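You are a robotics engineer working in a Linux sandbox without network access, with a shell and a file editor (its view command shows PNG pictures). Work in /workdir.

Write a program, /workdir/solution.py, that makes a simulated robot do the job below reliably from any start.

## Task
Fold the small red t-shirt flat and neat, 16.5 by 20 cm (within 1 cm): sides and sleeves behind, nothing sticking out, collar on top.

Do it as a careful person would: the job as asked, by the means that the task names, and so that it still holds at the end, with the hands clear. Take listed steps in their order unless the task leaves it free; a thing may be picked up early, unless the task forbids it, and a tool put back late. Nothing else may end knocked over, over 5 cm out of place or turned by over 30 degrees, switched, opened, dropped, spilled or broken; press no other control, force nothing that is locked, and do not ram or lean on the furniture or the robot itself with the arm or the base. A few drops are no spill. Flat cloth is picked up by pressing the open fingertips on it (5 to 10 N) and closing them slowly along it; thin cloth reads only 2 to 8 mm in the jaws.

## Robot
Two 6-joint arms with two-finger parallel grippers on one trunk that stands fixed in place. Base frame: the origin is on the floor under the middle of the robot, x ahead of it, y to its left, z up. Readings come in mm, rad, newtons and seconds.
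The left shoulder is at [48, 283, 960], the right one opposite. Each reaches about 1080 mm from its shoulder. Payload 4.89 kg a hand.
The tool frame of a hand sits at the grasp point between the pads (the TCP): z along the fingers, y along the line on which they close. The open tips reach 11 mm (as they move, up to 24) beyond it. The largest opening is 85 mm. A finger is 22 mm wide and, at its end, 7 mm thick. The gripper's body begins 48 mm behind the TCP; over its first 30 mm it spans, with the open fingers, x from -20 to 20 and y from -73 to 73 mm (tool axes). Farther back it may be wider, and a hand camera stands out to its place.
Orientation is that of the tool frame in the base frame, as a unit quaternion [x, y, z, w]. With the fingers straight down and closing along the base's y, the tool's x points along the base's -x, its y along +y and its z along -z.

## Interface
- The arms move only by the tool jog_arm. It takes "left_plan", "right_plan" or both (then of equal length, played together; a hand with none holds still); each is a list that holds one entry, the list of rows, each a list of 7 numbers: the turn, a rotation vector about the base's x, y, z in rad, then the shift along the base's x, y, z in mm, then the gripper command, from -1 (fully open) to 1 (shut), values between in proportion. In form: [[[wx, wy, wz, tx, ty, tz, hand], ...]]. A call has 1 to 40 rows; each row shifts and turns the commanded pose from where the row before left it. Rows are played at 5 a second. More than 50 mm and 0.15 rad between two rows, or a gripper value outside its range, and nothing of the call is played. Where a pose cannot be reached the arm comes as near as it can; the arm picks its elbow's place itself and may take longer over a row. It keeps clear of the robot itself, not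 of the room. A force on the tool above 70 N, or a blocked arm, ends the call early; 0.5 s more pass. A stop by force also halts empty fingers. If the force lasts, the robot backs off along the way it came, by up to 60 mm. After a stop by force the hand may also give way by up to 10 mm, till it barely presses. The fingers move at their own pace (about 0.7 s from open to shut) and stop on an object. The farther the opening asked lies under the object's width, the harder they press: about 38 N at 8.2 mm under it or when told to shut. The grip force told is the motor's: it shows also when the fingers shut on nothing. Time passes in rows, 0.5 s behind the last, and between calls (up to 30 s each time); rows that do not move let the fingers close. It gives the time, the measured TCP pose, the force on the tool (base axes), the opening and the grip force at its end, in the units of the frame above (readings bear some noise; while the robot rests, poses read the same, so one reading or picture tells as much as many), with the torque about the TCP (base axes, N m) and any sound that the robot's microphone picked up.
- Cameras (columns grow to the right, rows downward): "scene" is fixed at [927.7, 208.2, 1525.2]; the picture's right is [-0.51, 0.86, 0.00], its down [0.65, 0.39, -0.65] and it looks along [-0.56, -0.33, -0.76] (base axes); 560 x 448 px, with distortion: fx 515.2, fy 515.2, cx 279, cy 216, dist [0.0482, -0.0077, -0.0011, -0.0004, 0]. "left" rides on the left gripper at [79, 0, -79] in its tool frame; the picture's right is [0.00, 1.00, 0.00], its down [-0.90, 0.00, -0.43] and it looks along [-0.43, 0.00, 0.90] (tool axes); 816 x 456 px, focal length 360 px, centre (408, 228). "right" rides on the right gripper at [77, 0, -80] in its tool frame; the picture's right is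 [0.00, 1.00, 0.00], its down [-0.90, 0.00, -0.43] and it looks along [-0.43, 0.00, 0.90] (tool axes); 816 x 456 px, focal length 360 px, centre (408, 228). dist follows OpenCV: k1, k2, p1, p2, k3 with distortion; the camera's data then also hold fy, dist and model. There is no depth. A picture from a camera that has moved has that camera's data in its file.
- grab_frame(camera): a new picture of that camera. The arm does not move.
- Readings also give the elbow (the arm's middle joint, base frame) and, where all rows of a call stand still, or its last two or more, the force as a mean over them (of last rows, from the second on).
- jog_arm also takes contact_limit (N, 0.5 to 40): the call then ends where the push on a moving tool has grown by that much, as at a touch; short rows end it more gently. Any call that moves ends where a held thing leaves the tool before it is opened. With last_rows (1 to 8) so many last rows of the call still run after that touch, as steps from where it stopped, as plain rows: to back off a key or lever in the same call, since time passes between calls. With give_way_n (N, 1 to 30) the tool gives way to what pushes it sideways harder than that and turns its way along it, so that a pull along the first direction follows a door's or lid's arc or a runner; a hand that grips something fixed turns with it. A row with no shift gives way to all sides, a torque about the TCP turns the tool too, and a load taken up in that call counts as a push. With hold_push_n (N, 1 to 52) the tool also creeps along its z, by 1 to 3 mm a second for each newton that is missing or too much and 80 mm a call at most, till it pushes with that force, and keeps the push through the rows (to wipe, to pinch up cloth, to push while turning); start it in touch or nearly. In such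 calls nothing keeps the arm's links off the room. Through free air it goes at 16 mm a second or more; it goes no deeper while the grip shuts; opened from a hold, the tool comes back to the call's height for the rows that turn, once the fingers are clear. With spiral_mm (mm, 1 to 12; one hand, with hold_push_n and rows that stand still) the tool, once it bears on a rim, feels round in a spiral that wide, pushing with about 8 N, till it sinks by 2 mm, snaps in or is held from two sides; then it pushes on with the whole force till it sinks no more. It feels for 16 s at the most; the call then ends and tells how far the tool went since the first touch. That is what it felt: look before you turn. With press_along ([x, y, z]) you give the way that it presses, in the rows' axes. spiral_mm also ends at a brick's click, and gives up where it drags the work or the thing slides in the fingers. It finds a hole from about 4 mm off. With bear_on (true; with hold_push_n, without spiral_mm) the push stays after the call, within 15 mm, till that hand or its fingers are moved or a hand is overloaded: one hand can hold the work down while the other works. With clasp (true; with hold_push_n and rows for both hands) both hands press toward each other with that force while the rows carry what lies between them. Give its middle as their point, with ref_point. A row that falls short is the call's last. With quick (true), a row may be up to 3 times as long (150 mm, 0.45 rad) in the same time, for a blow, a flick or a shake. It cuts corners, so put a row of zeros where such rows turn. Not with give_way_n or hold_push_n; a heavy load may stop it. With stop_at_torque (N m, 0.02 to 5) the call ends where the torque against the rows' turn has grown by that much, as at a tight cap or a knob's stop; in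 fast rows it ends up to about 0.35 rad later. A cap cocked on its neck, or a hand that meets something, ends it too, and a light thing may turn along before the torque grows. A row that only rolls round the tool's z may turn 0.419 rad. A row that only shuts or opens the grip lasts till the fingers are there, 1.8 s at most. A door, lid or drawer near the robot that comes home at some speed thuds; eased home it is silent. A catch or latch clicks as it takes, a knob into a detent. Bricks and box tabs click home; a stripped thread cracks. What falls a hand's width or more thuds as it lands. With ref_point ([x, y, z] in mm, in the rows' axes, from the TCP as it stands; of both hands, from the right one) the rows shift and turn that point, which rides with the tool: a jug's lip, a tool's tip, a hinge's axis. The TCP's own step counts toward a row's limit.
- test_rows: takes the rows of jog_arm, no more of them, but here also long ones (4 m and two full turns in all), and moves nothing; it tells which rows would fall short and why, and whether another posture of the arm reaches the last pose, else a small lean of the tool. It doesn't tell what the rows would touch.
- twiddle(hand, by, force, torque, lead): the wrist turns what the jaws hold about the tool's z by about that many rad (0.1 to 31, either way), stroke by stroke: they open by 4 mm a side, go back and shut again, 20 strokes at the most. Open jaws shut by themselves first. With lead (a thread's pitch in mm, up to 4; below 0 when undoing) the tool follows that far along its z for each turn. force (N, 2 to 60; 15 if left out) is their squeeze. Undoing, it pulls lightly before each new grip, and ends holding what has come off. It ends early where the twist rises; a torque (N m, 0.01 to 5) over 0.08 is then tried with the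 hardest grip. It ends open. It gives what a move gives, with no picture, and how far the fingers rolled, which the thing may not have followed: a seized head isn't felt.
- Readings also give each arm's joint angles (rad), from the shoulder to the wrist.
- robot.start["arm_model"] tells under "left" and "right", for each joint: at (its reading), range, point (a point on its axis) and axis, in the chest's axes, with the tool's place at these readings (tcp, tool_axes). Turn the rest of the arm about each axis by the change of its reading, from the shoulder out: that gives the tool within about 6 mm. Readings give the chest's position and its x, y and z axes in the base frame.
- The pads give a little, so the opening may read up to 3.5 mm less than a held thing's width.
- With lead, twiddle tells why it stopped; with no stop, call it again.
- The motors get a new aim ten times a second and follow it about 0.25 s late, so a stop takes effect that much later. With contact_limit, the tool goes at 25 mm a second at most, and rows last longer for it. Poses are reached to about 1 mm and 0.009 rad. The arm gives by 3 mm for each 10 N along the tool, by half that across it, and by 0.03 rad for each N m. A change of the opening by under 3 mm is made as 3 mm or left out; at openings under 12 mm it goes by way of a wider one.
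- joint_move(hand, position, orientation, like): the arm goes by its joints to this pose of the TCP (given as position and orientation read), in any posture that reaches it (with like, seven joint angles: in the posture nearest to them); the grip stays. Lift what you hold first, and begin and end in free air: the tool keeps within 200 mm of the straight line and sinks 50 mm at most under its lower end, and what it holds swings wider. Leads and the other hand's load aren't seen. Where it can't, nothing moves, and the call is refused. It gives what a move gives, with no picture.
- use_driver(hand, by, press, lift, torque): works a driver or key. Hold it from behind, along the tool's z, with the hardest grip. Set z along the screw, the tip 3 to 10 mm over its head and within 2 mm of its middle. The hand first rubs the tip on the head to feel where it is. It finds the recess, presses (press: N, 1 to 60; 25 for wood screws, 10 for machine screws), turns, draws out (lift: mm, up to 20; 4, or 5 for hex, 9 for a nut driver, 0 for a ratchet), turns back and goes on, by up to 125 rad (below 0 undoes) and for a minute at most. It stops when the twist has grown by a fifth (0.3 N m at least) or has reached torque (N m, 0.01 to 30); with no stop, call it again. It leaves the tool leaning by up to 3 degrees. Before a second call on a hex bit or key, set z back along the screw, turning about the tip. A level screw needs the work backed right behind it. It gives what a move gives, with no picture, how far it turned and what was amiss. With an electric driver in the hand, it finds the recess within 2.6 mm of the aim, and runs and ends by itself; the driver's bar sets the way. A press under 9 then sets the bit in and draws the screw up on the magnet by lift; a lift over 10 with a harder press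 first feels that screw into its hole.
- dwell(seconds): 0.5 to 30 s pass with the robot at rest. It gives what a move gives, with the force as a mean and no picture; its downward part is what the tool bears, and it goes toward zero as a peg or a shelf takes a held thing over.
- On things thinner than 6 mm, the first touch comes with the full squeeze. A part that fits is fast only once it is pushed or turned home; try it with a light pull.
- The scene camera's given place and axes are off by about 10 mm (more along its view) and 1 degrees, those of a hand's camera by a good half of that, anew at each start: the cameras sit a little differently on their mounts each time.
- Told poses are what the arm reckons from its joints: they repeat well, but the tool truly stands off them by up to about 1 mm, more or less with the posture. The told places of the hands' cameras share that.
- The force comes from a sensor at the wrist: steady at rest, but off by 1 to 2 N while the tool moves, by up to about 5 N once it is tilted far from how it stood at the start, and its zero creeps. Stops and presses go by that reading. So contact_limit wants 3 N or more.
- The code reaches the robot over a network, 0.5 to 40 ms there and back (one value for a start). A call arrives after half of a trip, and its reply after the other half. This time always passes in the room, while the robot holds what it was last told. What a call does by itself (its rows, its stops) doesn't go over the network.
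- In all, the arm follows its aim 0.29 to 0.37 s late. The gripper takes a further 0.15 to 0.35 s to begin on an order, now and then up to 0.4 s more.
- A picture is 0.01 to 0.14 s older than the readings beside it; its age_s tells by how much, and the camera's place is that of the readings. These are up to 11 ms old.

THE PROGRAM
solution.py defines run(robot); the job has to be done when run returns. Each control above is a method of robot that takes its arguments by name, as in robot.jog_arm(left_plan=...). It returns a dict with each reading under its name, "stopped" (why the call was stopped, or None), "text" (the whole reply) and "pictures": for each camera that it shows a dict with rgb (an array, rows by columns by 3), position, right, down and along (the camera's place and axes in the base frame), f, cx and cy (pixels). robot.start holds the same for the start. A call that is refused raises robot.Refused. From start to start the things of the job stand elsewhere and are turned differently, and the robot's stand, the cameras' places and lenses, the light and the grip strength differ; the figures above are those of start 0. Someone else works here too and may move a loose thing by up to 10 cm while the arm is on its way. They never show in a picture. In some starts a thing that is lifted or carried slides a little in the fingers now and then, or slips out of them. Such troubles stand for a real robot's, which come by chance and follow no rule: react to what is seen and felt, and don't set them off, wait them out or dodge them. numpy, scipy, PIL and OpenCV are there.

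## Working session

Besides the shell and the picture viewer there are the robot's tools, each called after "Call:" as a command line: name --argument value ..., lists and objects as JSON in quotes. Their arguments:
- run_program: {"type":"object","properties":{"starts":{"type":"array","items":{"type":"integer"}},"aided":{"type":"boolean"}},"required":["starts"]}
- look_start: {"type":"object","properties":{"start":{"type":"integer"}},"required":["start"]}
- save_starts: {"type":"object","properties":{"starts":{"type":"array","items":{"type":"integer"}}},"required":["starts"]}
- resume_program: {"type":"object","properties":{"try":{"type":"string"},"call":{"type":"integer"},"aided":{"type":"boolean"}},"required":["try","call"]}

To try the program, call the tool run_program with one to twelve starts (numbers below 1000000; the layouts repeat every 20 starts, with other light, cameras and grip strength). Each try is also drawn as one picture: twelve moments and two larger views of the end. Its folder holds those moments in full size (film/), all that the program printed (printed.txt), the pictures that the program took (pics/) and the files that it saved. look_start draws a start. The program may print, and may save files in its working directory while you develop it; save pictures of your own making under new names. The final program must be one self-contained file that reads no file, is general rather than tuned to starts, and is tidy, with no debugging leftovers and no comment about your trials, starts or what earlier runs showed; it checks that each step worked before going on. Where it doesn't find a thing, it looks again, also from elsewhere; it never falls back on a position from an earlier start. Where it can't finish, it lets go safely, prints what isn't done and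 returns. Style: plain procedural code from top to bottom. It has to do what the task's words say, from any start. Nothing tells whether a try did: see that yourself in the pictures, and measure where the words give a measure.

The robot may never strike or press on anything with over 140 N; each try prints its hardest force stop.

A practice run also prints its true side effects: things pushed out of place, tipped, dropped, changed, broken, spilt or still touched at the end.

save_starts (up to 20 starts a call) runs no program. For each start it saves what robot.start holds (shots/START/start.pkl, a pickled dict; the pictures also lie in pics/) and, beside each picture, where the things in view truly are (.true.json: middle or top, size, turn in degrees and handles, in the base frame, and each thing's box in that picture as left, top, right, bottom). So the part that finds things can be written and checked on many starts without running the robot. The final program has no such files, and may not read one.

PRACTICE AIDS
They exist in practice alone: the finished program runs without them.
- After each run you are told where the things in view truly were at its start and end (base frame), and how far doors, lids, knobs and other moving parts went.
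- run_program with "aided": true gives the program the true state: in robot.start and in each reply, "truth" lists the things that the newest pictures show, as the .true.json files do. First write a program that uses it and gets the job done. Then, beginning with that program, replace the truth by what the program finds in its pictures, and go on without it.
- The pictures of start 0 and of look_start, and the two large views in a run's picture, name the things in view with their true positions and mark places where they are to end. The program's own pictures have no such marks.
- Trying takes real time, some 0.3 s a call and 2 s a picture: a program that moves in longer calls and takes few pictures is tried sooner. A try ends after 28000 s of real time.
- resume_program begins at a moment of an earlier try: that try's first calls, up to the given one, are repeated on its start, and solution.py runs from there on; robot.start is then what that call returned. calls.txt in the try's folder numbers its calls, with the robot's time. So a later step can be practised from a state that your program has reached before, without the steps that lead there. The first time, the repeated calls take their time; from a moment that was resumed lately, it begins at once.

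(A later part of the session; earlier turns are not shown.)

Call:
run_program --starts '[101,103,104,105,107,109,110,112,114,117,118,119]' --aided true

```text
start 101: the program ran to its end; ended at 154 s after 57 calls; force stops 0; side effects: none; picture: runs/014_start101/film.png
truly, at the start (base frame, mm): small red t-shirt middle [596.0, -98.0, 742.0], its own corners (two of the hem, then the upper outer ends) [[390.0, 52.0, 742.0], [391.0, -249.0, 742.0], [698.0, -328.0, 743.0], [696.0, 133.0, 743.0]], the middle of its top edge [776.0, -97.0, 742.0], 100% lying open
truly, at the end (base frame, mm): small red t-shirt middle [565.0, -80.0, 753.0], its own corners (two of the hem, then the upper outer ends) [[666.0, -120.0, 742.0], [607.0, -147.0, 741.0], [592.0, -68.0, 741.0], [565.0, -127.0, 755.0]], the middle of its top edge [636.0, -142.0, 747.0], 27% lying open

start 103: the program ran to its end; ended at 218 s after 77 calls; force stops 0; side effects: none; picture: runs/014_start103/film.png
truly, at the start (base frame, mm): small red t-shirt middle [489.0, 60.0, 742.0], its own corners (two of the hem, then the upper outer ends) [[252.0, 154.0, 742.0], [329.0, -138.0, 742.0], [645.0, -137.0, 743.0], [528.0, 308.0, 743.0]], the middle of its top edge [663.0, 106.0, 742.0], 100% lying open
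truly, at the end (base frame, mm): small red t-shirt middle [465.0, 31.0, 753.0], its own corners (two of the hem, then the upper outer ends) [[508.0, 114.0, 745.0], [535.0, 53.0, 744.0], [421.0, 41.0, 752.0], [476.0, 37.0, 741.0]], the middle of its top edge [540.0, 89.0, 748.0], 28% lying open

start 104: the program ran to its end; ended at 158 s after 57 calls; force stops 0; side effects: none; picture: runs/014_start104/film.png
truly, at the start (base frame, mm): small red t-shirt middle [488.0, 40.0, 742.0], its own corners (two of the hem, then the upper outer ends) [[262.0, 157.0, 742.0], [308.0, -140.0, 742.0], [622.0, -173.0, 743.0], [553.0, 282.0, 743.0]], the middle of its top edge [666.0, 67.0, 742.0], 100% lying open; yellow gumdrop middle [950.0, -185.0, 750.0], turned 0.0 degrees
truly, at the end (base frame, mm): small red t-shirt middle [463.0, 19.0, 754.0], its own corners (two of the hem, then the upper outer ends) [[516.0, 88.0, 742.0], [540.0, 70.0, 743.0], [468.0, 71.0, 755.0], [489.0, 3.0, 741.0]], the middle of its top edge [530.0, 91.0, 750.0], 26% lying open

start 105: the program ran to its end; ended at 124 s after 47 calls; force stops 0; side effects: none; picture: runs/014_start105/film.png
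truly, at the start (base frame, mm): small red t-shirt middle [496.0, 41.0, 742.0], its own corners (two of the hem, then the upper outer ends) [[277.0, 171.0, 742.0], [307.0, -129.0, 742.0], [619.0, -178.0, 743.0], [573.0, 280.0, 743.0]], the middle of its top edge [675.0, 59.0, 742.0], 100% lying open; yellow gumdrop middle [950.0, -185.0, 750.0], turned 0.0 degrees
truly, at the end (base frame, mm): small red t-shirt middle [466.0, 28.0, 753.0], its own corners (two of the hem, then the upper outer ends) [[527.0, 97.0, 742.0], [531.0, 76.0, 741.0], [449.0, 56.0, 758.0], [491.0, 12.0, 741.0]], the middle of its top edge [539.0, 97.0, 749.0], 27% lying open

start 107: the program ran to its end; ended at 187 s after 68 calls; force stops 0; side effects: none; picture: runs/014_start107/film.png
truly, at the start (base frame, mm): small red t-shirt middle [547.0, 98.0, 742.0], its own corners (two of the hem, then the upper outer ends) [[299.0, 151.0, 742.0], [422.0, -124.0, 742.0], [734.0, -71.0, 743.0], [545.0, 349.0, 743.0]], the middle of its top edge [712.0, 172.0, 742.0], 100% lying open; yellow gumdrop middle [1000.0, -85.0, 750.0], turned 0.0 degrees
truly, at the end (base frame, mm): small red t-shirt middle [496.0, 111.0, 751.0], its own corners (two of the hem, then the upper outer ends) [[532.0, 213.0, 742.0], [555.0, 161.0, 742.0], [494.0, 129.0, 741.0], [529.0, 110.0, 753.0]], the middle of its top edge [584.0, 160.0, 753.0], 28% lying open

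start 109: the program ran to its end; ended at 213 s after 73 calls; force stops 0; side effects: none; picture: runs/014_start109/film.png
truly, at the start (base frame, mm): small red t-shirt middle [480.0, -66.0, 742.0], its own corners (two of the hem, then the upper outer ends) [[262.0, 65.0, 742.0], [290.0, -234.0, 742.0], [602.0, -285.0, 743.0], [559.0, 173.0, 743.0]], the middle of its top edge [659.0, -49.0, 742.0], 100% lying open
truly, at the end (base frame, mm): small red t-shirt middle [433.0, -63.0, 753.0], its own corners (two of the hem, then the upper outer ends) [[483.0, -134.0, 748.0], [480.0, -135.0, 741.0], [479.0, -40.0, 741.0], [438.0, -85.0, 745.0]], the middle of its top edge [511.0, -124.0, 749.0], 25% lying open

start 110: the program ran to its end; ended at 189 s after 71 calls; force stops 0; side effects: none; picture: runs/014_start110/film.png
truly, at the start (base frame, mm): small red t-shirt middle [552.0, 120.0, 742.0], its own corners (two of the hem, then the upper outer ends) [[346.0, 269.0, 742.0], [348.0, -32.0, 742.0], [655.0, -110.0, 743.0], [651.0, 351.0, 743.0]], the middle of its top edge [732.0, 121.0, 742.0], 100% lying open
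truly, at the end (base frame, mm): small red t-shirt middle [522.0, 102.0, 750.0], its own corners (two of the hem, then the upper outer ends) [[570.0, 175.0, 742.0], [591.0, 151.0, 745.0], [505.0, 135.0, 749.0], [540.0, 97.0, 741.0]], the middle of its top edge [603.0, 163.0, 745.0], 29% lying open

start 112: the program ran to its end; ended at 109 s after 49 calls; force stops 0; side effects: none; picture: runs/014_start112/film.png
truly, at the start (base frame, mm): small red t-shirt middle [559.0, -101.0, 742.0], its own corners (two of the hem, then the upper outer ends) [[376.0, 76.0, 742.0], [336.0, -223.0, 742.0], [628.0, -342.0, 743.0], [689.0, 114.0, 743.0]], the middle of its top edge [737.0, -124.0, 742.0], 100% lying open
truly, at the end (base frame, mm): small red t-shirt middle [560.0, -80.0, 755.0], its own corners (two of the hem, then the upper outer ends) [[682.0, -51.0, 742.0], [592.0, -166.0, 742.0], [592.0, -97.0, 741.0], [643.0, 36.0, 741.0]], the middle of its top edge [601.0, -163.0, 747.0], 35% lying open

start 114: the program ran to its end; ended at 182 s after 74 calls; force stops 0; side effects: none; picture: runs/014_start114/film.png
truly, at the start (base frame, mm): small red t-shirt middle [550.0, 126.0, 742.0], its own corners (two of the hem, then the upper outer ends) [[319.0, 233.0, 742.0], [379.0, -62.0, 742.0], [694.0, -80.0, 743.0], [603.0, 371.0, 743.0]], the middle of its top edge [726.0, 161.0, 742.0], 100% lying open
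truly, at the end (base frame, mm): small red t-shirt middle [520.0, 110.0, 751.0], its own corners (two of the hem, then the upper outer ends) [[585.0, 178.0, 742.0], [585.0, 171.0, 744.0], [495.0, 147.0, 749.0], [531.0, 103.0, 741.0]], the middle of its top edge [590.0, 177.0, 756.0], 27% lying open

start 117: the program ran to its end; ended at 172 s after 65 calls; force stops 0; side effects: none; picture: runs/014_start117/film.png
truly, at the start (base frame, mm): small red t-shirt middle [572.0, 34.0, 742.0], its own corners (two of the hem, then the upper outer ends) [[391.0, 213.0, 742.0], [347.0, -85.0, 742.0], [638.0, -208.0, 743.0], [705.0, 247.0, 743.0]], the middle of its top edge [750.0, 8.0, 742.0], 100% lying open
truly, at the end (base frame, mm): small red t-shirt middle [545.0, 36.0, 754.0], its own corners (two of the hem, then the upper outer ends) [[609.0, 100.0, 741.0], [618.0, 69.0, 742.0], [579.0, 72.0, 751.0], [566.0, 14.0, 741.0]], the middle of its top edge [621.0, 89.0, 754.0], 26% lying open

start 118: the program ran to its end; ended at 70 s after 39 calls; force stops 0; side effects: none; picture: runs/014_start118/film.png
truly, at the start (base frame, mm): small red t-shirt middle [455.0, -12.0, 742.0], its own corners (two of the hem, then the upper outer ends) [[218.0, 80.0, 742.0], [297.0, -211.0, 742.0], [613.0, -208.0, 743.0], [493.0, 237.0, 743.0]], the middle of its top edge [629.0, 35.0, 742.0], 100% lying open
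truly, at the end (base frame, mm): small red t-shirt middle [400.0, 47.0, 758.0], its own corners (two of the hem, then the upper outer ends) [[366.0, 147.0, 742.0], [378.0, 8.0, 741.0], [507.0, -68.0, 741.0], [329.0, 122.0, 741.0]], the middle of its top edge [463.0, 91.0, 755.0], 33% lying open

start 119: the program ran to its end; ended at 53 s after 24 calls; force stops 0; side effects: none; picture: runs/014_start119/film.png
truly, at the start (base frame, mm): small red t-shirt middle [495.0, 19.0, 742.0], its own corners (two of the hem, then the upper outer ends) [[259.0, 111.0, 742.0], [337.0, -179.0, 742.0], [653.0, -177.0, 743.0], [533.0, 268.0, 743.0]], the middle of its top edge [670.0, 66.0, 742.0], 100% lying open
truly, at the end (base frame, mm): small red t-shirt middle [557.0, -33.0, 759.0], its own corners (two of the hem, then the upper outer ends) [[528.0, 41.0, 744.0], [631.0, -65.0, 742.0], [571.0, -112.0, 741.0], [512.0, 131.0, 741.0]], the middle of its top edge [610.0, -47.0, 742.0], 32% lying open
```

```bash
cd /workdir && cat dev/main.py
```

```text
"""Fold a t-shirt that lies face up on the table to 165 x 200 mm, collar on top.

Each of the three folds is made the same way: both hands pinch up the fold line, lift it till
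the part beyond it hangs free, and lay it down again so that this part ends underneath.
The lower half goes under first, then each side with its sleeve.

A hand's pose is [x, y, z, yaw, lean about x, lean about y, opening]; x, y, z is the point
between the fingertips. A frame on the shirt is (origin, yaw): u runs to the collar, v across.
Lengths are in mm, angles in rad.
"""
import cv2
import numpy as np
from scipy.optimize import least_squares
from scipy.spatial.transform import Rotation

WIDTH, LENGTH, TOLERANCE = 165.0, 200.0, 10.0
ATTEMPTS = 3

HANDS = ("left", "right")
SIDE = {"left": 1, "right": -1}
FINGERS_DOWN = Rotation.from_quat([0, 1, 0, 0])
TIP = 24.0                  # how far the shut fingertips reach beyond the TCP
OPEN = 85.0
USUAL_TABLE = 750.0         # only aims the first look; the height is then measured

MAP = 320                   # half size of the top views, one pixel a millimetre
RED = 0.27                  # redness from which on a pixel is cloth
EDGE_LOSS = 1.25            # so much of a shaded edge is too dull to count as red
LAYER = 3.0                 # height that a loose layer of cloth adds

PUSH = 7.0                  # N on the cloth while the fingers close
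SET_DOWN = 9.0              # height of the fingertips where they let a fold go
DRAG = 15.0                 # a fold is drawn so far past its place, to pull both layers taut
WORK_YAW = 0.75             # turned so far, the shirt leaves the wrists room for the side folds
HALF_PINCH, SIDE_PINCH = 34.0, 44.0     # openings with which a pinch begins
HALF_TILT, SIDE_TILT = 0.6, 0.7         # lean of the fingers when they set a fold down
HALF_INSET, NEAR_INSET, FAR_INSET = 40.0, 20.0, 28.0    # from a pinch to the end of its line
HALF_SHIFT = 2.0            # the half fold lies so much lower, to keep the hem behind the collar
FIRST_BULGE, SECOND_BULGE = 1.5, 9.0    # width that a side fold adds beyond its pinched line
SWING_IN, SWING_UP = 153.0, 143.0       # where a side's fold line is taken for its flap to hang


class Trouble(Exception):
    """A step that could not be done."""


# ---------------------------------------------------------------- moving

def axes(yaw):
    return np.array([np.cos(yaw), np.sin(yaw)]), np.array([-np.sin(yaw), np.cos(yaw)])


def place(frame, u, v):
    along, across = axes(frame[1])
    return frame[0] + np.multiply.outer(u, along) + np.multiply.outer(v, across)


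def attitude(pose):
    return Rotation.from_rotvec([*pose[4:6], 0]) * Rotation.from_rotvec([0, 0, pose[3]]) * FINGERS_DOWN


def pose_of(job, hand):
    """The measured pose, with the opening last asked for."""
    turn = Rotation.from_quat(job["now"][hand + "_orientation"])
    fingers = turn.apply([0, 0, 1])
    lean = np.cross([0, 0, -1], fingers)
    lean *= np.arccos(min(1, -fingers[2])) / max(np.linalg.norm(lean), 1e-6)
    yaw = (Rotation.from_rotvec(-lean) * turn * FINGERS_DOWN.inv()).as_rotvec()[2]
    last = job["aim"][hand]
    yaw = last[3] + (yaw - last[3] + np.pi) % (2 * np.pi) - np.pi
    return np.array([*(job["now"][hand + "_position"] + TIP * fingers), yaw, *lean[:2], last[6]])


def both_poses(job):
    return {hand: pose_of(job, hand) for hand in HANDS}


def with_opening(poses, opening):
    return {hand: np.append(pose[:6], opening) for hand, pose in poses.items()}


def rest_pose(job, hand, yaw=0.0, opening=OPEN):
    return np.array([450, 340 * SIDE[hand], job["table"] + 240, yaw, 0, 0, opening])


def rows_through(job, way, step, turn):
    """Rows for both hands through the waypoints, each a dict of poses by hand."""
    paths = {hand: [pose] for hand, pose in both_poses(job).items()}
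    for point in way:
        change = {hand: point[hand] - paths[hand][-1] for hand in HANDS}
        count = int(np.ceil(max(max((np.linalg.norm(d[:3]) + TIP * np.linalg.norm(d[4:6])) / step,
                                    np.linalg.norm(d[3:6]) / turn, 1) for d in change.values())))
        for hand, path in paths.items():
            path += [np.append(path[-1][:6] + change[hand][:6] * (i + 1) / count, point[hand][6])
                     for i in range(count)]
    rows = {}
    for hand, path in paths.items():
        turns = [attitude(pose) for pose in path]
        tcps = [pose[:3] - r.apply([0, 0, TIP]) for pose, r in zip(path, turns)]
        rows[hand] = [[*(turns[i] * turns[i - 1].inv()).as_rotvec().tolist(), *(tcps[i] - tcps[i - 1]).tolist(),
                       float(np.clip(1 - 2 * path[i][6] / OPEN, -1, 1))] for i in range(1, len(path))]
    return rows


def move(job, way, step=45.0, **options):
    """Go through the waypoints; tells whether the last one was reached without a stop."""
    rows = rows_through(job, way, step, 0.14)
    job["aim"] = way[-1]
    for i in range(0, len(rows["left"]), 40):
        job["now"] = job["robot"].jog_arm(left_plan=[rows["left"][i:i + 40]],
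                                          right_plan=[rows["right"][i:i + 40]], **options)
        if job["now"]["stopped"]:
            return False
    return all(np.linalg.norm(pose[:3] - way[-1][hand][:3]) < 12 for hand, pose in both_poses(job).items())


def in_reach(job, way):
    rows = rows_through(job, way, 1000.0, 1.5)
    try:
        reply = job["robot"].test_rows(left_plan=[rows["left"]], right_plan=[rows["right"]])
    except job["robot"].Refused:
        return False
    return "fall short" not in reply["text"]


def withdraw(job):
    """Raise both hands, part them and bring them to their own sides."""
    poses = both_poses(job)
    apart = np.append(poses["left"][:2] - poses["right"][:2], 0)
    apart *= 40 / np.linalg.norm(apart)
    up = {hand: np.array([*pose[:2], max(pose[2], job["table"] + 90), *pose[3:]]) for hand, pose in poses.items()}
    parted = {hand: np.array([*(pose[:3] + SIDE[hand] * apart + [0, 0, 60]), pose[3], 0, 0, pose[6]])
              for hand, pose in up.items()}
    move(job, [up, parted, {hand: rest_pose(job, hand, pose[3] / 2) for hand, pose in poses.items()}])


# ---------------------------------------------------------------- seeing

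def redness(rgb):
    r, g, b = np.moveaxis(rgb.astype(np.float32), -1, 0)
    return (r - g - np.abs(g - b)) / (r + 10)


def disc(radius):
    return cv2.getStructuringElement(cv2.MORPH_ELLIPSE, (2 * radius + 1, 2 * radius + 1))


def grown(mask, radius):
    return cv2.dilate(mask.astype(np.uint8), disc(radius)) > 0


def largest_part(mask):
    count, labels, stats, _ = cv2.connectedComponentsWithStats(mask.astype(np.uint8))
    return labels == 1 + np.argmax(stats[1:, cv2.CC_STAT_AREA]) if count > 1 else mask


def outline(red):
    """The shirt's area, its print included, from the red pixels of a top view."""
    closed = largest_part(~grown(~grown(red, 4), 4)).astype(np.uint8)
    contours, _ = cv2.findContours(closed, cv2.RETR_EXTERNAL, cv2.CHAIN_APPROX_NONE)
    return cv2.drawContours(np.zeros_like(closed), contours, -1, 1, cv2.FILLED) > 0


def edge(mask, sign):
    """For each row of the mask, how far it reaches to that side of the middle (0 at the least)."""
    return np.where(mask, sign * (np.arange(2 * MAP + 1) - MAP) + 0.5, 0).max(1)


def grid(frame, step=1, half=MAP):
    ticks = np.arange(-half, half + 1, step, dtype=float)
    return place(frame, *np.meshgrid(ticks, ticks, indexing="ij"))


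def project(picture, points, height, mount=np.zeros(6)):
    """Pixels of points on a level plane, and which of them are in view and clear of the fingers.

    mount is the camera's shift and turn from its told place, in its own axes."""
    camera = np.array([picture["right"], picture["down"], picture["along"]], float).T
    rays = np.concatenate([points, np.full(points.shape[:-1] + (1,), height)], -1) - picture["position"]
    rays = (rays @ camera - mount[:3]) @ Rotation.from_rotvec(mount[3:6]).as_matrix()
    x, y = np.moveaxis(rays[..., :2] / np.maximum(rays[..., 2:], 1), -1, 0)
    square = np.minimum(x * x + y * y, 3)
    k1, k2, p1, p2, k3 = picture.get("dist", np.zeros(5))
    gain = 1 + square * (k1 + square * (k2 + square * k3))
    column = picture["cx"] + picture["f"] * (x * gain + 2 * p1 * x * y + p2 * (square + 2 * x * x))
    row = picture["cy"] + picture.get("fy", picture["f"]) * (y * gain + p1 * (square + 2 * y * y) + 2 * p2 * x * y)
    rows, columns = picture["rgb"].shape[:2]
    seen = (rays[..., 2] > 1) & (square < 3) & (column > 1) & (column < columns - 2) & (row > 1) & (row < rows - 2)
    if picture["gap"] is not None:
        seen &= (y < 0.08) | (np.abs(x) < picture["gap"] / 130 - 0.4)
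    return column.astype(np.float32), row.astype(np.float32), seen


def top_view(job, pictures, frame, height):
    """Redness as from straight above (rows along the frame's u, columns along its v), and where it was seen."""
    total, count = 0, 0
    for picture in pictures:
        column, row, seen = project(picture, grid(frame), height, job["mount"])
        total = total + seen * redness(cv2.remap(np.ascontiguousarray(picture["rgb"]), column, row, cv2.INTER_LINEAR))
        count = count + seen
    return (total / np.maximum(count, 1)).astype(np.float32), count > 0


def take(job, camera, reply=None):
    reply = reply or job["robot"].grab_frame(camera=camera)
    return {**reply["pictures"][camera], "gap": job["now"].get(camera + "_opening")}


def choose_eye(job, hand):
    """Make this hand the measuring one."""
    start = job["robot"].start
    into_tool = Rotation.from_quat(start[hand + "_orientation"]).inv()
    job["eye"] = hand
    job["lens"] = into_tool.apply(np.subtract(start["pictures"][hand]["position"], start[hand + "_position"]))
    job["sight"] = into_tool.apply(start["pictures"][hand]["along"])


def look_from(job, spot, yaw=0.0, pitch=0.25, distance=480.0):
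    """A picture from the measuring hand, its camera aimed at the spot; the other hand stands aside."""
    pose = np.array([0, 0, 0, yaw, *(pitch * axes(yaw)[1]), OPEN])
    pose[:3] = [*spot, job["table"]] - attitude(pose).apply(job["sight"] * distance + job["lens"] - [0, 0, TIP])
    poses = {hand: pose if hand == job["eye"] else rest_pose(job, hand) for hand in HANDS}
    move(job, [poses] * 3)
    return take(job, job["eye"])


def spot_shirt(job, pictures):
    """Roughly where the shirt lies, or None."""
    step = 6
    points = grid((np.array([520.0, 0.0]), 0.0), step, 510)
    votes = np.zeros(points.shape[:2], bool)
    for picture in pictures:
        column, row, seen = project(picture, points, job["table"])
        votes |= seen & (cv2.remap(redness(picture["rgb"]), column, row, cv2.INTER_LINEAR) > RED + 0.03)
    shirt = largest_part(votes)
    return points[shirt].mean(0) if shirt.sum() * step ** 2 > 0.5 * WIDTH * LENGTH else None


def find_shirt(job):
    """Look for the shirt in the start pictures, then from other places."""
    start = job["robot"].start
    spot = spot_shirt(job, [take(job, camera, start) for camera in start["pictures"]])
    for hand, aim in (("left", [450, 100]), ("left", [650, 250]), ("right", [650, -250]), ("right", [400, -100])):
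        if spot is None:
            choose_eye(job, hand)
            spot = spot_shirt(job, [look_from(job, aim), take(job, "scene")])
    if spot is None:
        raise Trouble("no red shirt was found")
    return spot


def calibrate(pictures, spot, height):
    """The camera's offset on its mount and the cloth's height that make all pictures agree, and the misfit."""
    points = grid((spot, 0.0), 3)
    reds = [np.clip((redness(picture["rgb"]) - 0.12) / 0.3, 0, 1) for picture in pictures]

    def samples(guess, maps):
        pixels = [project(picture, points, guess[6], guess[:6]) for picture in pictures]
        return (np.array([cv2.remap(m, c, r, cv2.INTER_LINEAR) for m, (c, r, _) in zip(maps, pixels)]),
                np.array([seen for _, _, seen in pixels]))

    def spread(values, seen):
        mean = (values * seen).sum(0) / np.maximum(seen.sum(0), 1)
        return (values - mean)[seen]

    sweep = [np.array([0, 0, 0, 0, 0, 0, h]) for h in height + np.arange(-120, 121, 15.0)]
    guess = min(sweep, key=lambda g: np.mean(spread(*samples(g, reds)) ** 2))
    usual = np.array([6, 6, 6, 0.01, 0.01, 0.01, 20])
    for blur in (6, 2.5, 1.2):
        maps = [cv2.GaussianBlur(red, (0, 0), blur) for red in reds]
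        seen = np.array([~grown(~s, int(blur) + 1) for s in samples(guess, maps)[1]])

        def misfit(g):
            return np.append(spread(samples(g, maps)[0], seen), 0.15 * g[:6] / usual[:6])

        def slopes(g):
            return np.array([(misfit(g + d) - misfit(g - d)) / (2 * d.sum()) for d in np.diag(usual * 0.05)]).T

        guess = least_squares(misfit, guess, slopes, x_scale=usual, max_nfev=12).x
    values, seen = samples(guess, reds)
    return guess[:6], guess[6], np.sum(np.abs(spread(values, seen)) > 0.45) / max(values[seen].sum(), 1)


def mirror_axis(mask):
    """The middle of a flat shirt's area, the direction to its collar and how alike its two sides are."""
    points = np.argwhere(mask)[::7].astype(float)
    middle = points.mean(0)
    points -= middle
    soft = cv2.GaussianBlur(mask.astype(np.float32), (0, 0), 2)

    def likeness(yaw):
        across = axes(yaw)[1]
        mirrored = np.rint(middle + points - 2 * np.outer(points @ across, across)).astype(int)
        return soft[tuple(np.clip(mirrored, 0, 2 * MAP).T)].mean()

    yaw = max(np.radians(np.arange(-90, 90, 2.0)), key=likeness)
    yaw = max(yaw + np.radians(np.arange(-2, 2, 0.1)), key=likeness)
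    u, v = (points @ axis for axis in axes(yaw))
    sleeves_ahead = u[np.abs(v) > 0.85 * np.abs(v).max()].mean() > 0
    return middle - MAP, yaw if sleeves_ahead else yaw - np.copysign(np.pi, yaw), likeness(yaw)


def note_shape(job, frame, view):
    job["frame"], job["red"] = frame, view > RED
    job["mask"] = outline(job["red"])
    job["crease"] = max(-np.median(edge(job["mask"].T, -1)[MAP - 70:MAP + 70]), -0.6 * LENGTH)


def survey(job, spot):
    """Calibrate the hand's camera on the flat shirt and measure the shirt.

    Its frame gets the origin in the middle of the chest, the part that is to stay on top."""
    choose_eye(job, "left" if spot[1] > 0 else "right")
    side = SIDE[job["eye"]]
    for attempt in range(ATTEMPTS + 1):
        higher = 25.0 * attempt
        pictures = [look_from(job, spot + [40, 0], 0.0, 0.25, 500 + higher)]
        seen_at = spot_shirt(job, pictures)
        spot = spot if seen_at is None else seen_at
        pictures += [look_from(job, spot + [180, 120 * side], 0.0, 0.25, 450 + higher),
                     look_from(job, spot + 40 * axes(1.4 * side)[0], 1.4 * side, 0.2, 340 + higher),
                     look_from(job, spot + 40 * axes(-1.4 * side)[0], -1.4 * side, 0.4, 480 + higher)]
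        job["mount"], job["cloth"], misfit = calibrate(pictures, spot, job["table"])
        view, seen = top_view(job, pictures, (spot, 0.0), job["cloth"])
        mask = outline(view > RED)
        if mask.sum() > 2 * WIDTH * LENGTH:
            middle, yaw, likeness = mirror_axis(mask)
            spot = spot + middle
            if misfit < 0.003 and likeness > 0.93 and seen[grown(mask, 3)].mean() > 0.998:
                break
    else:
        raise Trouble("the shirt could not be measured; it may not lie open and flat")
    collar = edge(outline(top_view(job, pictures, (spot, yaw), job["cloth"])[0] > RED).T, 1).max()
    frame = (place((spot, yaw), collar - LENGTH / 2, 0), yaw)
    view, _ = top_view(job, pictures, frame, job["cloth"])
    note_shape(job, frame, view)
    half_u, half_v = int(LENGTH / 2) - 16, int(WIDTH / 2) - 22
    job["chest"] = view[MAP - half_u:MAP + half_u + 1, MAP - half_v:MAP + half_v + 1].copy()
    job["flat"], job["table"], job["layers"] = job["mask"], job["cloth"] - LAYER, 2


def top_height(job):
    return job["cloth"] + LAYER * (job["layers"] - 2)


def edge_height(job):
    return (job["cloth"] + top_height(job)) / 2


def match_chest(job, picture, frame):
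    """The frame of the chest as it lies now, found by its print, and the quality of the match (1 at best)."""
    for step, turns in ((3, np.radians(np.arange(-48, 49, 4.0))), (1, np.radians(np.arange(-3, 3.1, 0.5)))):
        chest = cv2.GaussianBlur(job["chest"], (0, 0), step)[::step, ::step]
        view = cv2.GaussianBlur(top_view(job, [picture], frame, top_height(job))[0], (0, 0), step)
        matches = []
        for turn in turns:
            turned = cv2.warpAffine(view, cv2.getRotationMatrix2D((MAP, MAP), -np.degrees(turn), 1), view.shape)
            misfit, _, (j, i), _ = cv2.minMaxLoc(cv2.matchTemplate(turned[::step, ::step], chest, cv2.TM_SQDIFF))
            u, v = np.array([i, j]) * step + np.array(job["chest"].shape) // 2 - MAP
            yaw = frame[1] + turn
            matches.append(((place((frame[0], yaw), u, v), yaw), 1 - misfit / (chest.var() * chest.size)))
        frame, quality = max(matches, key=lambda match: match[1])
    return frame, quality


def look(job, frame):
    """Find the shirt anew near this frame, chest up, and note its frame and outline."""
    for yaw in (0.0, 0.0, 0.6, -0.6):
        picture = look_from(job, frame[0] + 10 * axes(yaw)[0], yaw, 0.4, 440.0)
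        found, quality = match_chest(job, picture, frame)
        if quality > 0.5 and np.linalg.norm(found[0] - frame[0]) < 45:
            return note_shape(job, found, top_view(job, [picture], found, edge_height(job))[0])
        spot = spot_shirt(job, [picture, take(job, "scene")])
        frame = found if quality > 0.5 else frame if spot is None else (spot, frame[1])
    raise Trouble("the shirt's chest was not found lying face up")


def has_moved(job):
    """Whether the measuring hand's close view disagrees with the shirt as last seen."""
    picture = take(job, job["eye"])
    view, seen = top_view(job, [picture], job["frame"], edge_height(job))
    seen &= np.linalg.norm(grid(job["frame"]) - picture["position"][:2], axis=-1) < 130
    wrong = seen & np.where(view > RED, ~grown(job["red"], 9), ~grown(~job["red"], 9))
    return wrong.sum() > 300


def measure(job):
    """Width and length of the smallest rectangle round the shirt, and the share of it that the shirt fills."""
    _, sizes, angle = cv2.minAreaRect(np.argwhere(job["mask"]).astype(np.float32))
    length, width = np.add(sizes, 1) if abs(np.cos(np.radians(angle))) > 0.707 else np.add(sizes, 1)[::-1]
    return width + 2 * EDGE_LOSS, length + 2 * EDGE_LOSS, job["mask"].sum() / (width * length)


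def side_edge(job, sign):
    """Places u along the body between the half fold and the shoulder, and how far that side reaches at them."""
    u = np.arange(int(job["crease"]) + 15, int(LENGTH / 2) - 35)
    return u, edge(job["mask"], sign)[MAP + u]


# ---------------------------------------------------------------- fold lines and the hands' ways

def half_line(job, frame):
    """The line across the body, with the hand cameras on the outside; out points to the flap."""
    u = -LENGTH / 2 - HALF_SHIFT
    spots = {hand: place(frame, u, SIDE[hand] * (edge(job["flat"], SIDE[hand])[MAP + int(u) - 20] - HALF_INSET))
             for hand in HANDS}
    return {"spots": spots, "out": -axes(frame[1])[0],
            "yaws": {hand: frame[1] - SIDE[hand] * np.pi / 2 for hand in HANDS}}


def side_line(job, frame, sign, crease, offsets):
    """A line from the half fold to the shoulder; offsets is a polynomial in u for its distance from the middle."""
    near, far = ("right", "left") if frame[1] > 0 else ("left", "right")
    shoulder = edge(job["flat"].T, 1)[MAP + sign * int(WIDTH / 2)]
    spots = {hand: place(frame, u, sign * np.polyval(offsets, u))
             for hand, u in ((near, crease + NEAR_INSET), (far, shoulder - FAR_INSET))}
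    return {"spots": spots, "out": sign * axes(frame[1])[1],
            "yaws": {near: frame[1], far: frame[1] - SIDE[far] * np.pi}}


def spread_line(line, extra):
    """The same line with each hand so much farther from the other."""
    apart = line["spots"]["left"] - line["spots"]["right"]
    apart /= np.linalg.norm(apart)
    return {**line, "spots": {hand: line["spots"][hand] + SIDE[hand] * extra * apart for hand in HANDS}}


def on_line(job, line, offset, height, tilt=0.0, opening=0.0):
    """Both hands over the line, moved by offset to the side of the flap and leaning that way."""
    out = line["out"]
    return {hand: np.array([*(line["spots"][hand] + offset * out), job["table"] + height, line["yaws"][hand],
                            -tilt * out[1], tilt * out[0], opening]) for hand in HANDS}


def approach(job, line, opening):
    low = 20 + LAYER * job["layers"]
    return [{hand: rest_pose(job, hand, line["yaws"][hand] / 2, opening) for hand in HANDS},
            on_line(job, spread_line(line, 40), 0, 130, 0, opening),
            on_line(job, line, 0, low + 25, 0, opening), on_line(job, line, 0, low, 0, opening)]


def lay_down(job, line, reach, tuck, tilt):
    """From hanging free, down a slope to the side of the flap, so that the flap trails underneath.

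    tuck is the length of cloth that each side of the fold has in the jaws."""
    end = DRAG - tuck
    return [on_line(job, line, -0.8 * reach, 0.9 * reach - tuck),
            on_line(job, line, -0.45 * reach, 0.55 * reach - 0.5 * tuck, 0.3 * tilt),
            on_line(job, line, end - 28, 34, 0.8 * tilt), on_line(job, line, end, SET_DOWN, tilt)]


def half_ways(job, line, target):
    """Up till both halves hang, over to the target, a rest for the swinging to end, and down."""
    line, goal = spread_line(line, 2), spread_line(half_line(job, target), 2)
    tuck, reach = HALF_PINCH / 2 - 3, LENGTH + 5
    lift = [on_line(job, line, -tuck, 35), on_line(job, line, -50, 140), on_line(job, line, -70, reach + 20)]
    lift += [on_line(job, goal, -reach - 10, reach + 15)] * 8
    return lift, [on_line(job, goal, -reach + 5, reach - 15)] + lay_down(job, goal, reach, tuck, HALF_TILT)


def side_ways(job, line):
    """Up and inward till the side and its sleeve hang, and down again."""
    line = spread_line(line, 1)
    tuck = SIDE_PINCH / 2 - 3
    lift = [on_line(job, line, -tuck, 35), on_line(job, line, -45, 0.66 * SWING_UP),
            on_line(job, line, -95, 0.97 * SWING_UP), on_line(job, line, -SWING_IN, SWING_UP)]
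    return lift, lay_down(job, line, SWING_IN + 5, tuck, SIDE_TILT)


def choose_work_place(job):
    """Where to lay the half-folded shirt: on the area it covers now, turned so that all folds are in reach."""
    middle = grid(job["frame"])[job["mask"]].mean(0)
    outward = 1 if middle[1] + 150 * job["frame"][1] > 0 else -1
    first = half_line(job, job["frame"])
    for nearer in (0, 25, 50):
        for yaw in (outward * WORK_YAW, -outward * WORK_YAW):
            target = (place((middle, job["frame"][1]), -nearer, 0), yaw)
            ways = [approach(job, first, OPEN) + sum(half_ways(job, first, target), [])]
            for sign in (1, -1):
                line = side_line(job, target, sign, -LENGTH / 2, [WIDTH / 2 + DRAG])
                ways.append(approach(job, line, OPEN) + sum(side_ways(job, line), []))
            if all(in_reach(job, way) for way in ways):
                return target
    raise Trouble("the folds are out of the arms' reach")


# ---------------------------------------------------------------- folding

def holding(job):
    return [hand for hand in HANDS if 1.5 < job["now"][hand + "_opening"] < 20]


def let_go(job, opening):
    """Open the jaws without lowering the under finger, draw them back along the fingers and clear the shirt."""
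    opened, back = {}, {}
    for hand, pose in both_poses(job).items():
        closing, fingers = attitude(pose).apply([[0, 1, 0], [0, 0, 1]])
        travel = max(opening - job["now"][hand + "_opening"], 0) / 2
        rise = closing * closing[2] * travel / max(abs(closing[2]), 0.4)
        opened[hand] = np.array([*(pose[:3] + rise), *pose[3:6], opening])
        back[hand] = np.array([*(opened[hand][:3] - 40 * fingers), *pose[3:6], opening])
    move(job, [opened] * 4 + [back], step=15)
    withdraw(job)


def pinch(job, line, opening):
    """Pinch up the line with both hands; if the shirt has moved or isn't held, clear it and tell so."""
    if not move(job, approach(job, line, opening)):
        raise Trouble("the hands could not get to the fold line")
    move(job, [on_line(job, line, 0, -24, 0, opening)], step=5, contact_limit=4)
    if job["now"]["stopped"] and not has_moved(job):
        touch = both_poses(job)
        widths = [opening, opening, *np.linspace(opening, 12, int(opening - 12) // 4 + 1), 0, 0]
        move(job, [with_opening(touch, width) for width in widths], hold_push_n=PUSH)
        if len(holding(job)) == 2:
            if job["layers"] == 2:
                job["table"] = min(pose[2] for pose in both_poses(job).values()) - 1.8
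            return True
    let_go(job, opening)
    return False


def carry(job, lift, lay, opening):
    """Lift the pinched line and lay it down. Whatever is still held after a slip is laid down as well."""
    move(job, lift, step=25)
    if holding(job) and not move(job, lay, step=20) and holding(job):
        move(job, lay[-1:], step=20, contact_limit=10)
    let_go(job, opening)


def fold_half(job):
    """Fold the lower half under the chest."""
    for _ in range(ATTEMPTS + 1):
        target = choose_work_place(job)
        line = half_line(job, job["frame"])
        if pinch(job, line, HALF_PINCH):
            carry(job, *half_ways(job, line, target), 20.0)
            job["layers"] = 4
            look(job, (place(target, -DRAG, 0), target[1]))
            if abs(measure(job)[1] - LENGTH) < TOLERANCE:
                return
        elif job["layers"] == 2:
            survey(job, job["frame"][0] - LENGTH / 2 * axes(job["frame"][1])[0])
        else:
            look(job, job["frame"])
    raise Trouble("the lower half did not go under evenly")


def fold_side(job, sign, first):
    """Fold a side under with its sleeve; the second one is placed by the first one's edge."""
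    for _ in range(ATTEMPTS):
        offsets = [WIDTH / 2 - FIRST_BULGE]
        if not first:
            u, other = side_edge(job, -sign)
            offsets = np.polyfit(u, WIDTH - SECOND_BULGE - other, 1)
        line = side_line(job, job["frame"], sign, job["crease"], offsets)
        held = pinch(job, line, SIDE_PINCH)
        if held:
            carry(job, *side_ways(job, line), 24.0)
            job["layers"] = 7 if first else 10
        look(job, job["frame"])
        if held and np.abs(side_edge(job, sign)[1] - WIDTH / 2).max() < 2.5 * TOLERANCE:
            return
    raise Trouble("a side did not go under evenly")


def even_out(job):
    """Fold a side anew while the width is off; gives the final measures."""
    for _ in range(ATTEMPTS):
        if abs(measure(job)[0] - WIDTH) < TOLERANCE - 1.5:
            break
        fold_side(job, max((1, -1), key=lambda sign: abs(side_edge(job, sign)[1] - WIDTH / 2).max()), False)
    width, length, fill = measure(job)
    if max(abs(width - WIDTH), abs(length - LENGTH)) > TOLERANCE or fill < 0.85:
        raise Trouble(f"it measures {width:.0f} x {length:.0f} mm and fills {fill:.0%} of that rectangle")
    return width, length


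def give_up(job):
    """Set down whatever is held and clear the table."""
    if holding(job):
        move(job, [{hand: np.array([*pose[:2], job["table"] + 30, *pose[3:]])
                    for hand, pose in both_poses(job).items()}], step=15, contact_limit=10)
    let_go(job, SIDE_PINCH)


def run(robot):
    job = {"robot": robot, "now": robot.start, "table": USUAL_TABLE,
           "aim": {hand: np.array([0, 0, 0, 0, 0, 0, OPEN]) for hand in HANDS}}
    todo = ["the half fold", "the first side", "the second side", "the size"]
    try:
        survey(job, find_shirt(job))
        fold_half(job)
        todo.pop(0)
        sign = 1 if job["frame"][1] > 0 else -1
        fold_side(job, sign, True)
        todo.pop(0)
        fold_side(job, -sign, False)
        todo.pop(0)
        print("The shirt is folded to %.0f x %.0f mm, collar on top." % even_out(job))
    except (Trouble, robot.Refused) as trouble:
        print(f"Not done: {', '.join(todo)} ({trouble}).")
        try:
            give_up(job)
        except robot.Refused as refusal:
            print(f"The hands could not be cleared ({refusal}).")
```

```bash
cd /workdir && cat dev/wrap.py dev/build.sh dev/fin.py; ls runs | tail -15
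```

```text
# ================= dev wrapper
import os, time, traceback, pickle
_print = print
def print(*a):
    with open("log.txt", "a") as f: f.write(" ".join(str(x) for x in a) + "\n")
np.set_printoptions(precision=3, suppress=True, linewidth=200)
JOB = {}
class Proxy:
    def __init__(s, robot): s.r = robot; s.start = robot.start; s.Refused = robot.Refused; s.n = 0
    def __getattr__(s, name):
        def call(**kw):
            t = time.time(); s.n += 1
            r = getattr(s.r, name)(**kw)
            if name == "jog_arm":
                n = len([v for k, v in kw.items() if k.endswith("_plan")][0][0])
                print("   #%d jog" % s.n, n, {k: v for k, v in kw.items() if not k.endswith("_plan")}, "t=%.1f real %.0f" % (r["clock"], time.time() - t), (r["stopped"] or "")[:60],
                      *[(r[h + "_position"], r[h + "_force"], r[h + "_opening"]) for h in HANDS])
                extra = [l for l in r["text"].split("\n") if not l.startswith(("left_", "right_", "clock", "chest", "left joints", "right joints"))]
                if extra and not (r["stopped"] and "contact_limit" in kw): print("     !!", extra)
                for t_ in r.get("truth", []):
                    if "shirt" in t_["name"] and JOB.get("frame") is not None:
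                        fr = JOB["frame"]; a = np.array(axes(fr[1])); P = np.array(t_["own_corners"] + [t_["neck"]])
                        print("      T", t_["top_z"], np.c_[(P[:, :2] - fr[0]) @ a.T, P[:, 2] - 740].round().astype(int).tolist())
            elif name == "test_rows":
                if "fall short" in r["text"]: print("   #%d test" % s.n, r["text"][:300])
            else:
                print("   #%d" % s.n, name, kw, [{k: t.get(k) for k in ("centre", "top_z", "neck")} for t in r.get("truth", []) if "shirt" in t["name"]])
            return r
        return call
FAULT = None; PRESS = False; COUNT = {}
def tick(k): COUNT[k] = COUNT.get(k, 0) + 1; return COUNT[k]
_run, _find, _look, _match, _cal, _survey, _pinch, _side_line, _half_line, _carry, _moved = run, find_shirt, look, match_chest, calibrate, survey, pinch, side_line, half_line, carry, has_moved
def find_shirt(job):
    global JOB
    JOB = job
    return _find(job)
def calibrate(*a):
    r = _cal(*a); print("survey", r[0], r[1], r[2]); return r
def survey(job, spot):
    _survey(job, spot); print("frame", job["frame"])
    if FAULT and FAULT[0] == "move" and FAULT[1] == 0 and tick("move") == 1: job["frame"] = (job["frame"][0] + FAULT[2], job["frame"][1])
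def match_chest(*a):
    r = _match(*a); print("match %.2f" % r[1]); return r
def look(job, frame):
    _look(job, frame); print("look", job["frame"][0].round(1), "%.3f" % job["frame"][1], "%.0f x %.0f f%.2f" % measure(job), "crease", job["crease"], "edges", side_edge(job, 1)[1][[5, 70, 130]], side_edge(job, -1)[1][[5, 70, 130]])
    if FAULT and FAULT[0] == "move" and FAULT[1] == tick("look"): job["frame"] = (job["frame"][0] + FAULT[2], job["frame"][1])
def has_moved(job):
    picture = take(job, job["eye"])
    view, seen = top_view(job, [picture], job["frame"], edge_height(job))
    seen &= np.linalg.norm(grid(job["frame"]) - picture["position"][:2], axis=-1) < 130
    wrong = seen & np.where(view > RED, ~grown(job["red"], 9), ~grown(~job["red"], 9))
    print("moved?", wrong.sum()); return wrong.sum() > 300
def pinch(job, line, opening):
    a = np.array(axes(job["frame"][1])); n = tick("pinch")
    if FAULT and FAULT[0] == "off" and FAULT[1] == n:
        for h, d in zip(HANDS, FAULT[2]): line["spots"][h] += d * line["out"]
    r = _pinch(job, line, opening); print("pinch", r, "%.1f" % job["table"], [job["now"][h + "_opening"] for h in HANDS], [((line["spots"][h] - job["frame"][0]) @ a.T).round().tolist() for h in HANDS]); return r
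def carry(job, lift, lay, opening):
    if FAULT and FAULT[0] == "slip" and FAULT[1] == tick("carry"):
        k = FAULT[3]
        for p in lift[k:] + lay: p[FAULT[2]] = np.append(p[FAULT[2]][:6], 30.0)
    return _carry(job, lift, lay, opening)
def run(robot):
    st = int(os.getcwd().split("start")[-1].split("_")[0])
    V = VAR.get(st, {}); globals().update(V); print("start", st, V, time.time())
    try:
        _run(Proxy(robot)); job = JOB
        if PRESS:
            for v in (-60, 0, 60):
                for u in (-80, -10, 55):
                    def at(z): return {h: np.array([*place(job["frame"], u, v), job["table"] + z, job["frame"][1], 0, 0, 30.]) if h == job["eye"] else rest_pose(job, h) for h in HANDS}
                    move(job, [at(70), at(8), at(8), at(70)], step=25)
            look(job, job["frame"])
        if "frame" in job:
            pickle.dump({k: v for k, v in job.items() if k not in ("robot", "now")}, open("job.pkl", "wb"))
            for s_ in (1, -1):
                look_from(job, place(job["frame"], s_ * 100, s_ * 82 * np.sign(job["frame"][1])), 0.0, 0.44, 380.0)
            look_from(job, job["frame"][0], -SIDE[job["eye"]] * 1.0, -0.5, 260.0)
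    except Exception:
        print(traceback.format_exc())
    print("end", time.time())
#!/bin/bash
# build.sh 'VAR dict'
cd /workdir; cat dev/main.py dev/wrap.py > solution.py; echo "VAR = ${1:-{\}}" >> solution.py; python -c "import solution" && tail -1 solution.py
import sys,glob,pickle,re; sys.path.insert(0,'/workdir/dev')
from viz import load,os
from main import *
# fin.py "glob": final top view (calibrated) + side view for each run; visual hull size from the corner views
runs=sorted(sum([glob.glob(g) for g in sys.argv[1].split(',')],[]),key=lambda d:(d.split('_')[0],int(d.split('start')[-1]))); tiles=[]
S=float(os.environ.get('S',1.5)); C=int(os.environ.get('C',4)); SV=int(os.environ.get('SV',1))
def hull(job,ps):
    fr=job['frame']; a=np.arange(-140,140,.5); pts=place(fr,*np.meshgrid(a,a,indexing='ij')); tot=False
    sil=[]
    for p in ps:
        rgb=p['rgb'].astype(np.float32); r=redness(rgb); m=r>.27
        m=cv2.morphologyEx(m.astype(np.uint8),cv2.MORPH_CLOSE,disc(4)); cs,_=cv2.findContours(largest_part(m).astype(np.uint8),cv2.RETR_EXTERNAL,cv2.CHAIN_APPROX_NONE)
        sil.append(cv2.drawContours(m*0,cs,-1,1,-1).astype(np.float32))
    for z in np.arange(-2,26,2.):
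        ok=True
        for p,m in zip(ps,sil):
            c,r,seen=project(p,pts,job['cloth']+z,job['mount']); ok=ok&(~seen|(cv2.remap(m,c,r,cv2.INTER_LINEAR)>.5))
        tot=tot|ok
    tot=largest_part(tot); _,sz,ang=cv2.minAreaRect(np.argwhere(tot).astype(np.float32)); w,l=sorted(np.array(sz)/2+.5)
    wid=tot.sum(1)/2; return w,l,tot.sum()/4/(w*l),np.median(wid[wid>100])
for d in runs:
    if not os.path.exists(d+'/job.pkl'): print(d,'no job'); continue
    job=pickle.load(open(d+'/job.pkl','rb')); fs=sorted(glob.glob(d+'/pics/*left.png')+glob.glob(d+'/pics/*right.png'))
    ps=[{**load(f),'camera':'left','gap':85} for f in fs[-4:-1]]; p=ps[0]
    a=125-np.arange(int(250*S))/S; b=110-np.arange(int(220*S))/S
    pts=place(job['frame'],*np.meshgrid(a,b,indexing='ij'))
    c,r,_=project(p,pts,job['cloth']+12,job['mount']); im=cv2.remap(p['rgb'][...,::-1].copy(),c,r,cv2.INTER_CUBIC)
    k=170/np.median(im[100:200,100:200,2]); im=np.clip(im*k,0,255).astype(np.uint8)
    log=open(d+'/log.txt').read(); tz=re.findall(r"'top_z': ([\d.]+)",log); H=hull(job,ps)
    T=re.findall(r"      T .*",log)
    print(d.split('start')[-1],re.search(r'\{.*\}',log)[0],'own %.0fx%.0f f%.2f'%measure(job),'hull %.0fx%.0f f%.2f med %.0f'%H,T[-1].strip() if T else '')
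    cv2.putText(im,"%s %.0fx%.0f f%.2f z%s"%(d.split('start')[-1],*H[:3],tz[-1][:3] if tz else ''),(4,16),0,.55,(255,0,0),2)
    if SV:
        q=cv2.imread(fs[-1])[60:340,188:628]; q=cv2.resize(q,(im.shape[1],int(im.shape[1]*280/440)),interpolation=cv2.INTER_AREA)
        im=np.vstack([im,np.clip(q*k,0,255).astype(np.uint8)])
    tiles.append(im)
while len(tiles)%C: tiles.append(tiles[0]*0)
cv2.imwrite(os.environ.get('OUT','/workdir/pics/t.png'),np.vstack([np.hstack(tiles[i:i+C]) for i in range(0,len(tiles),C)]))
013_start90
013_start92
013_start94
014_start101
014_start103
014_start104
014_start105
014_start107
014_start109
014_start110
014_start112
014_start114
014_start117
014_start118
014_start119
```

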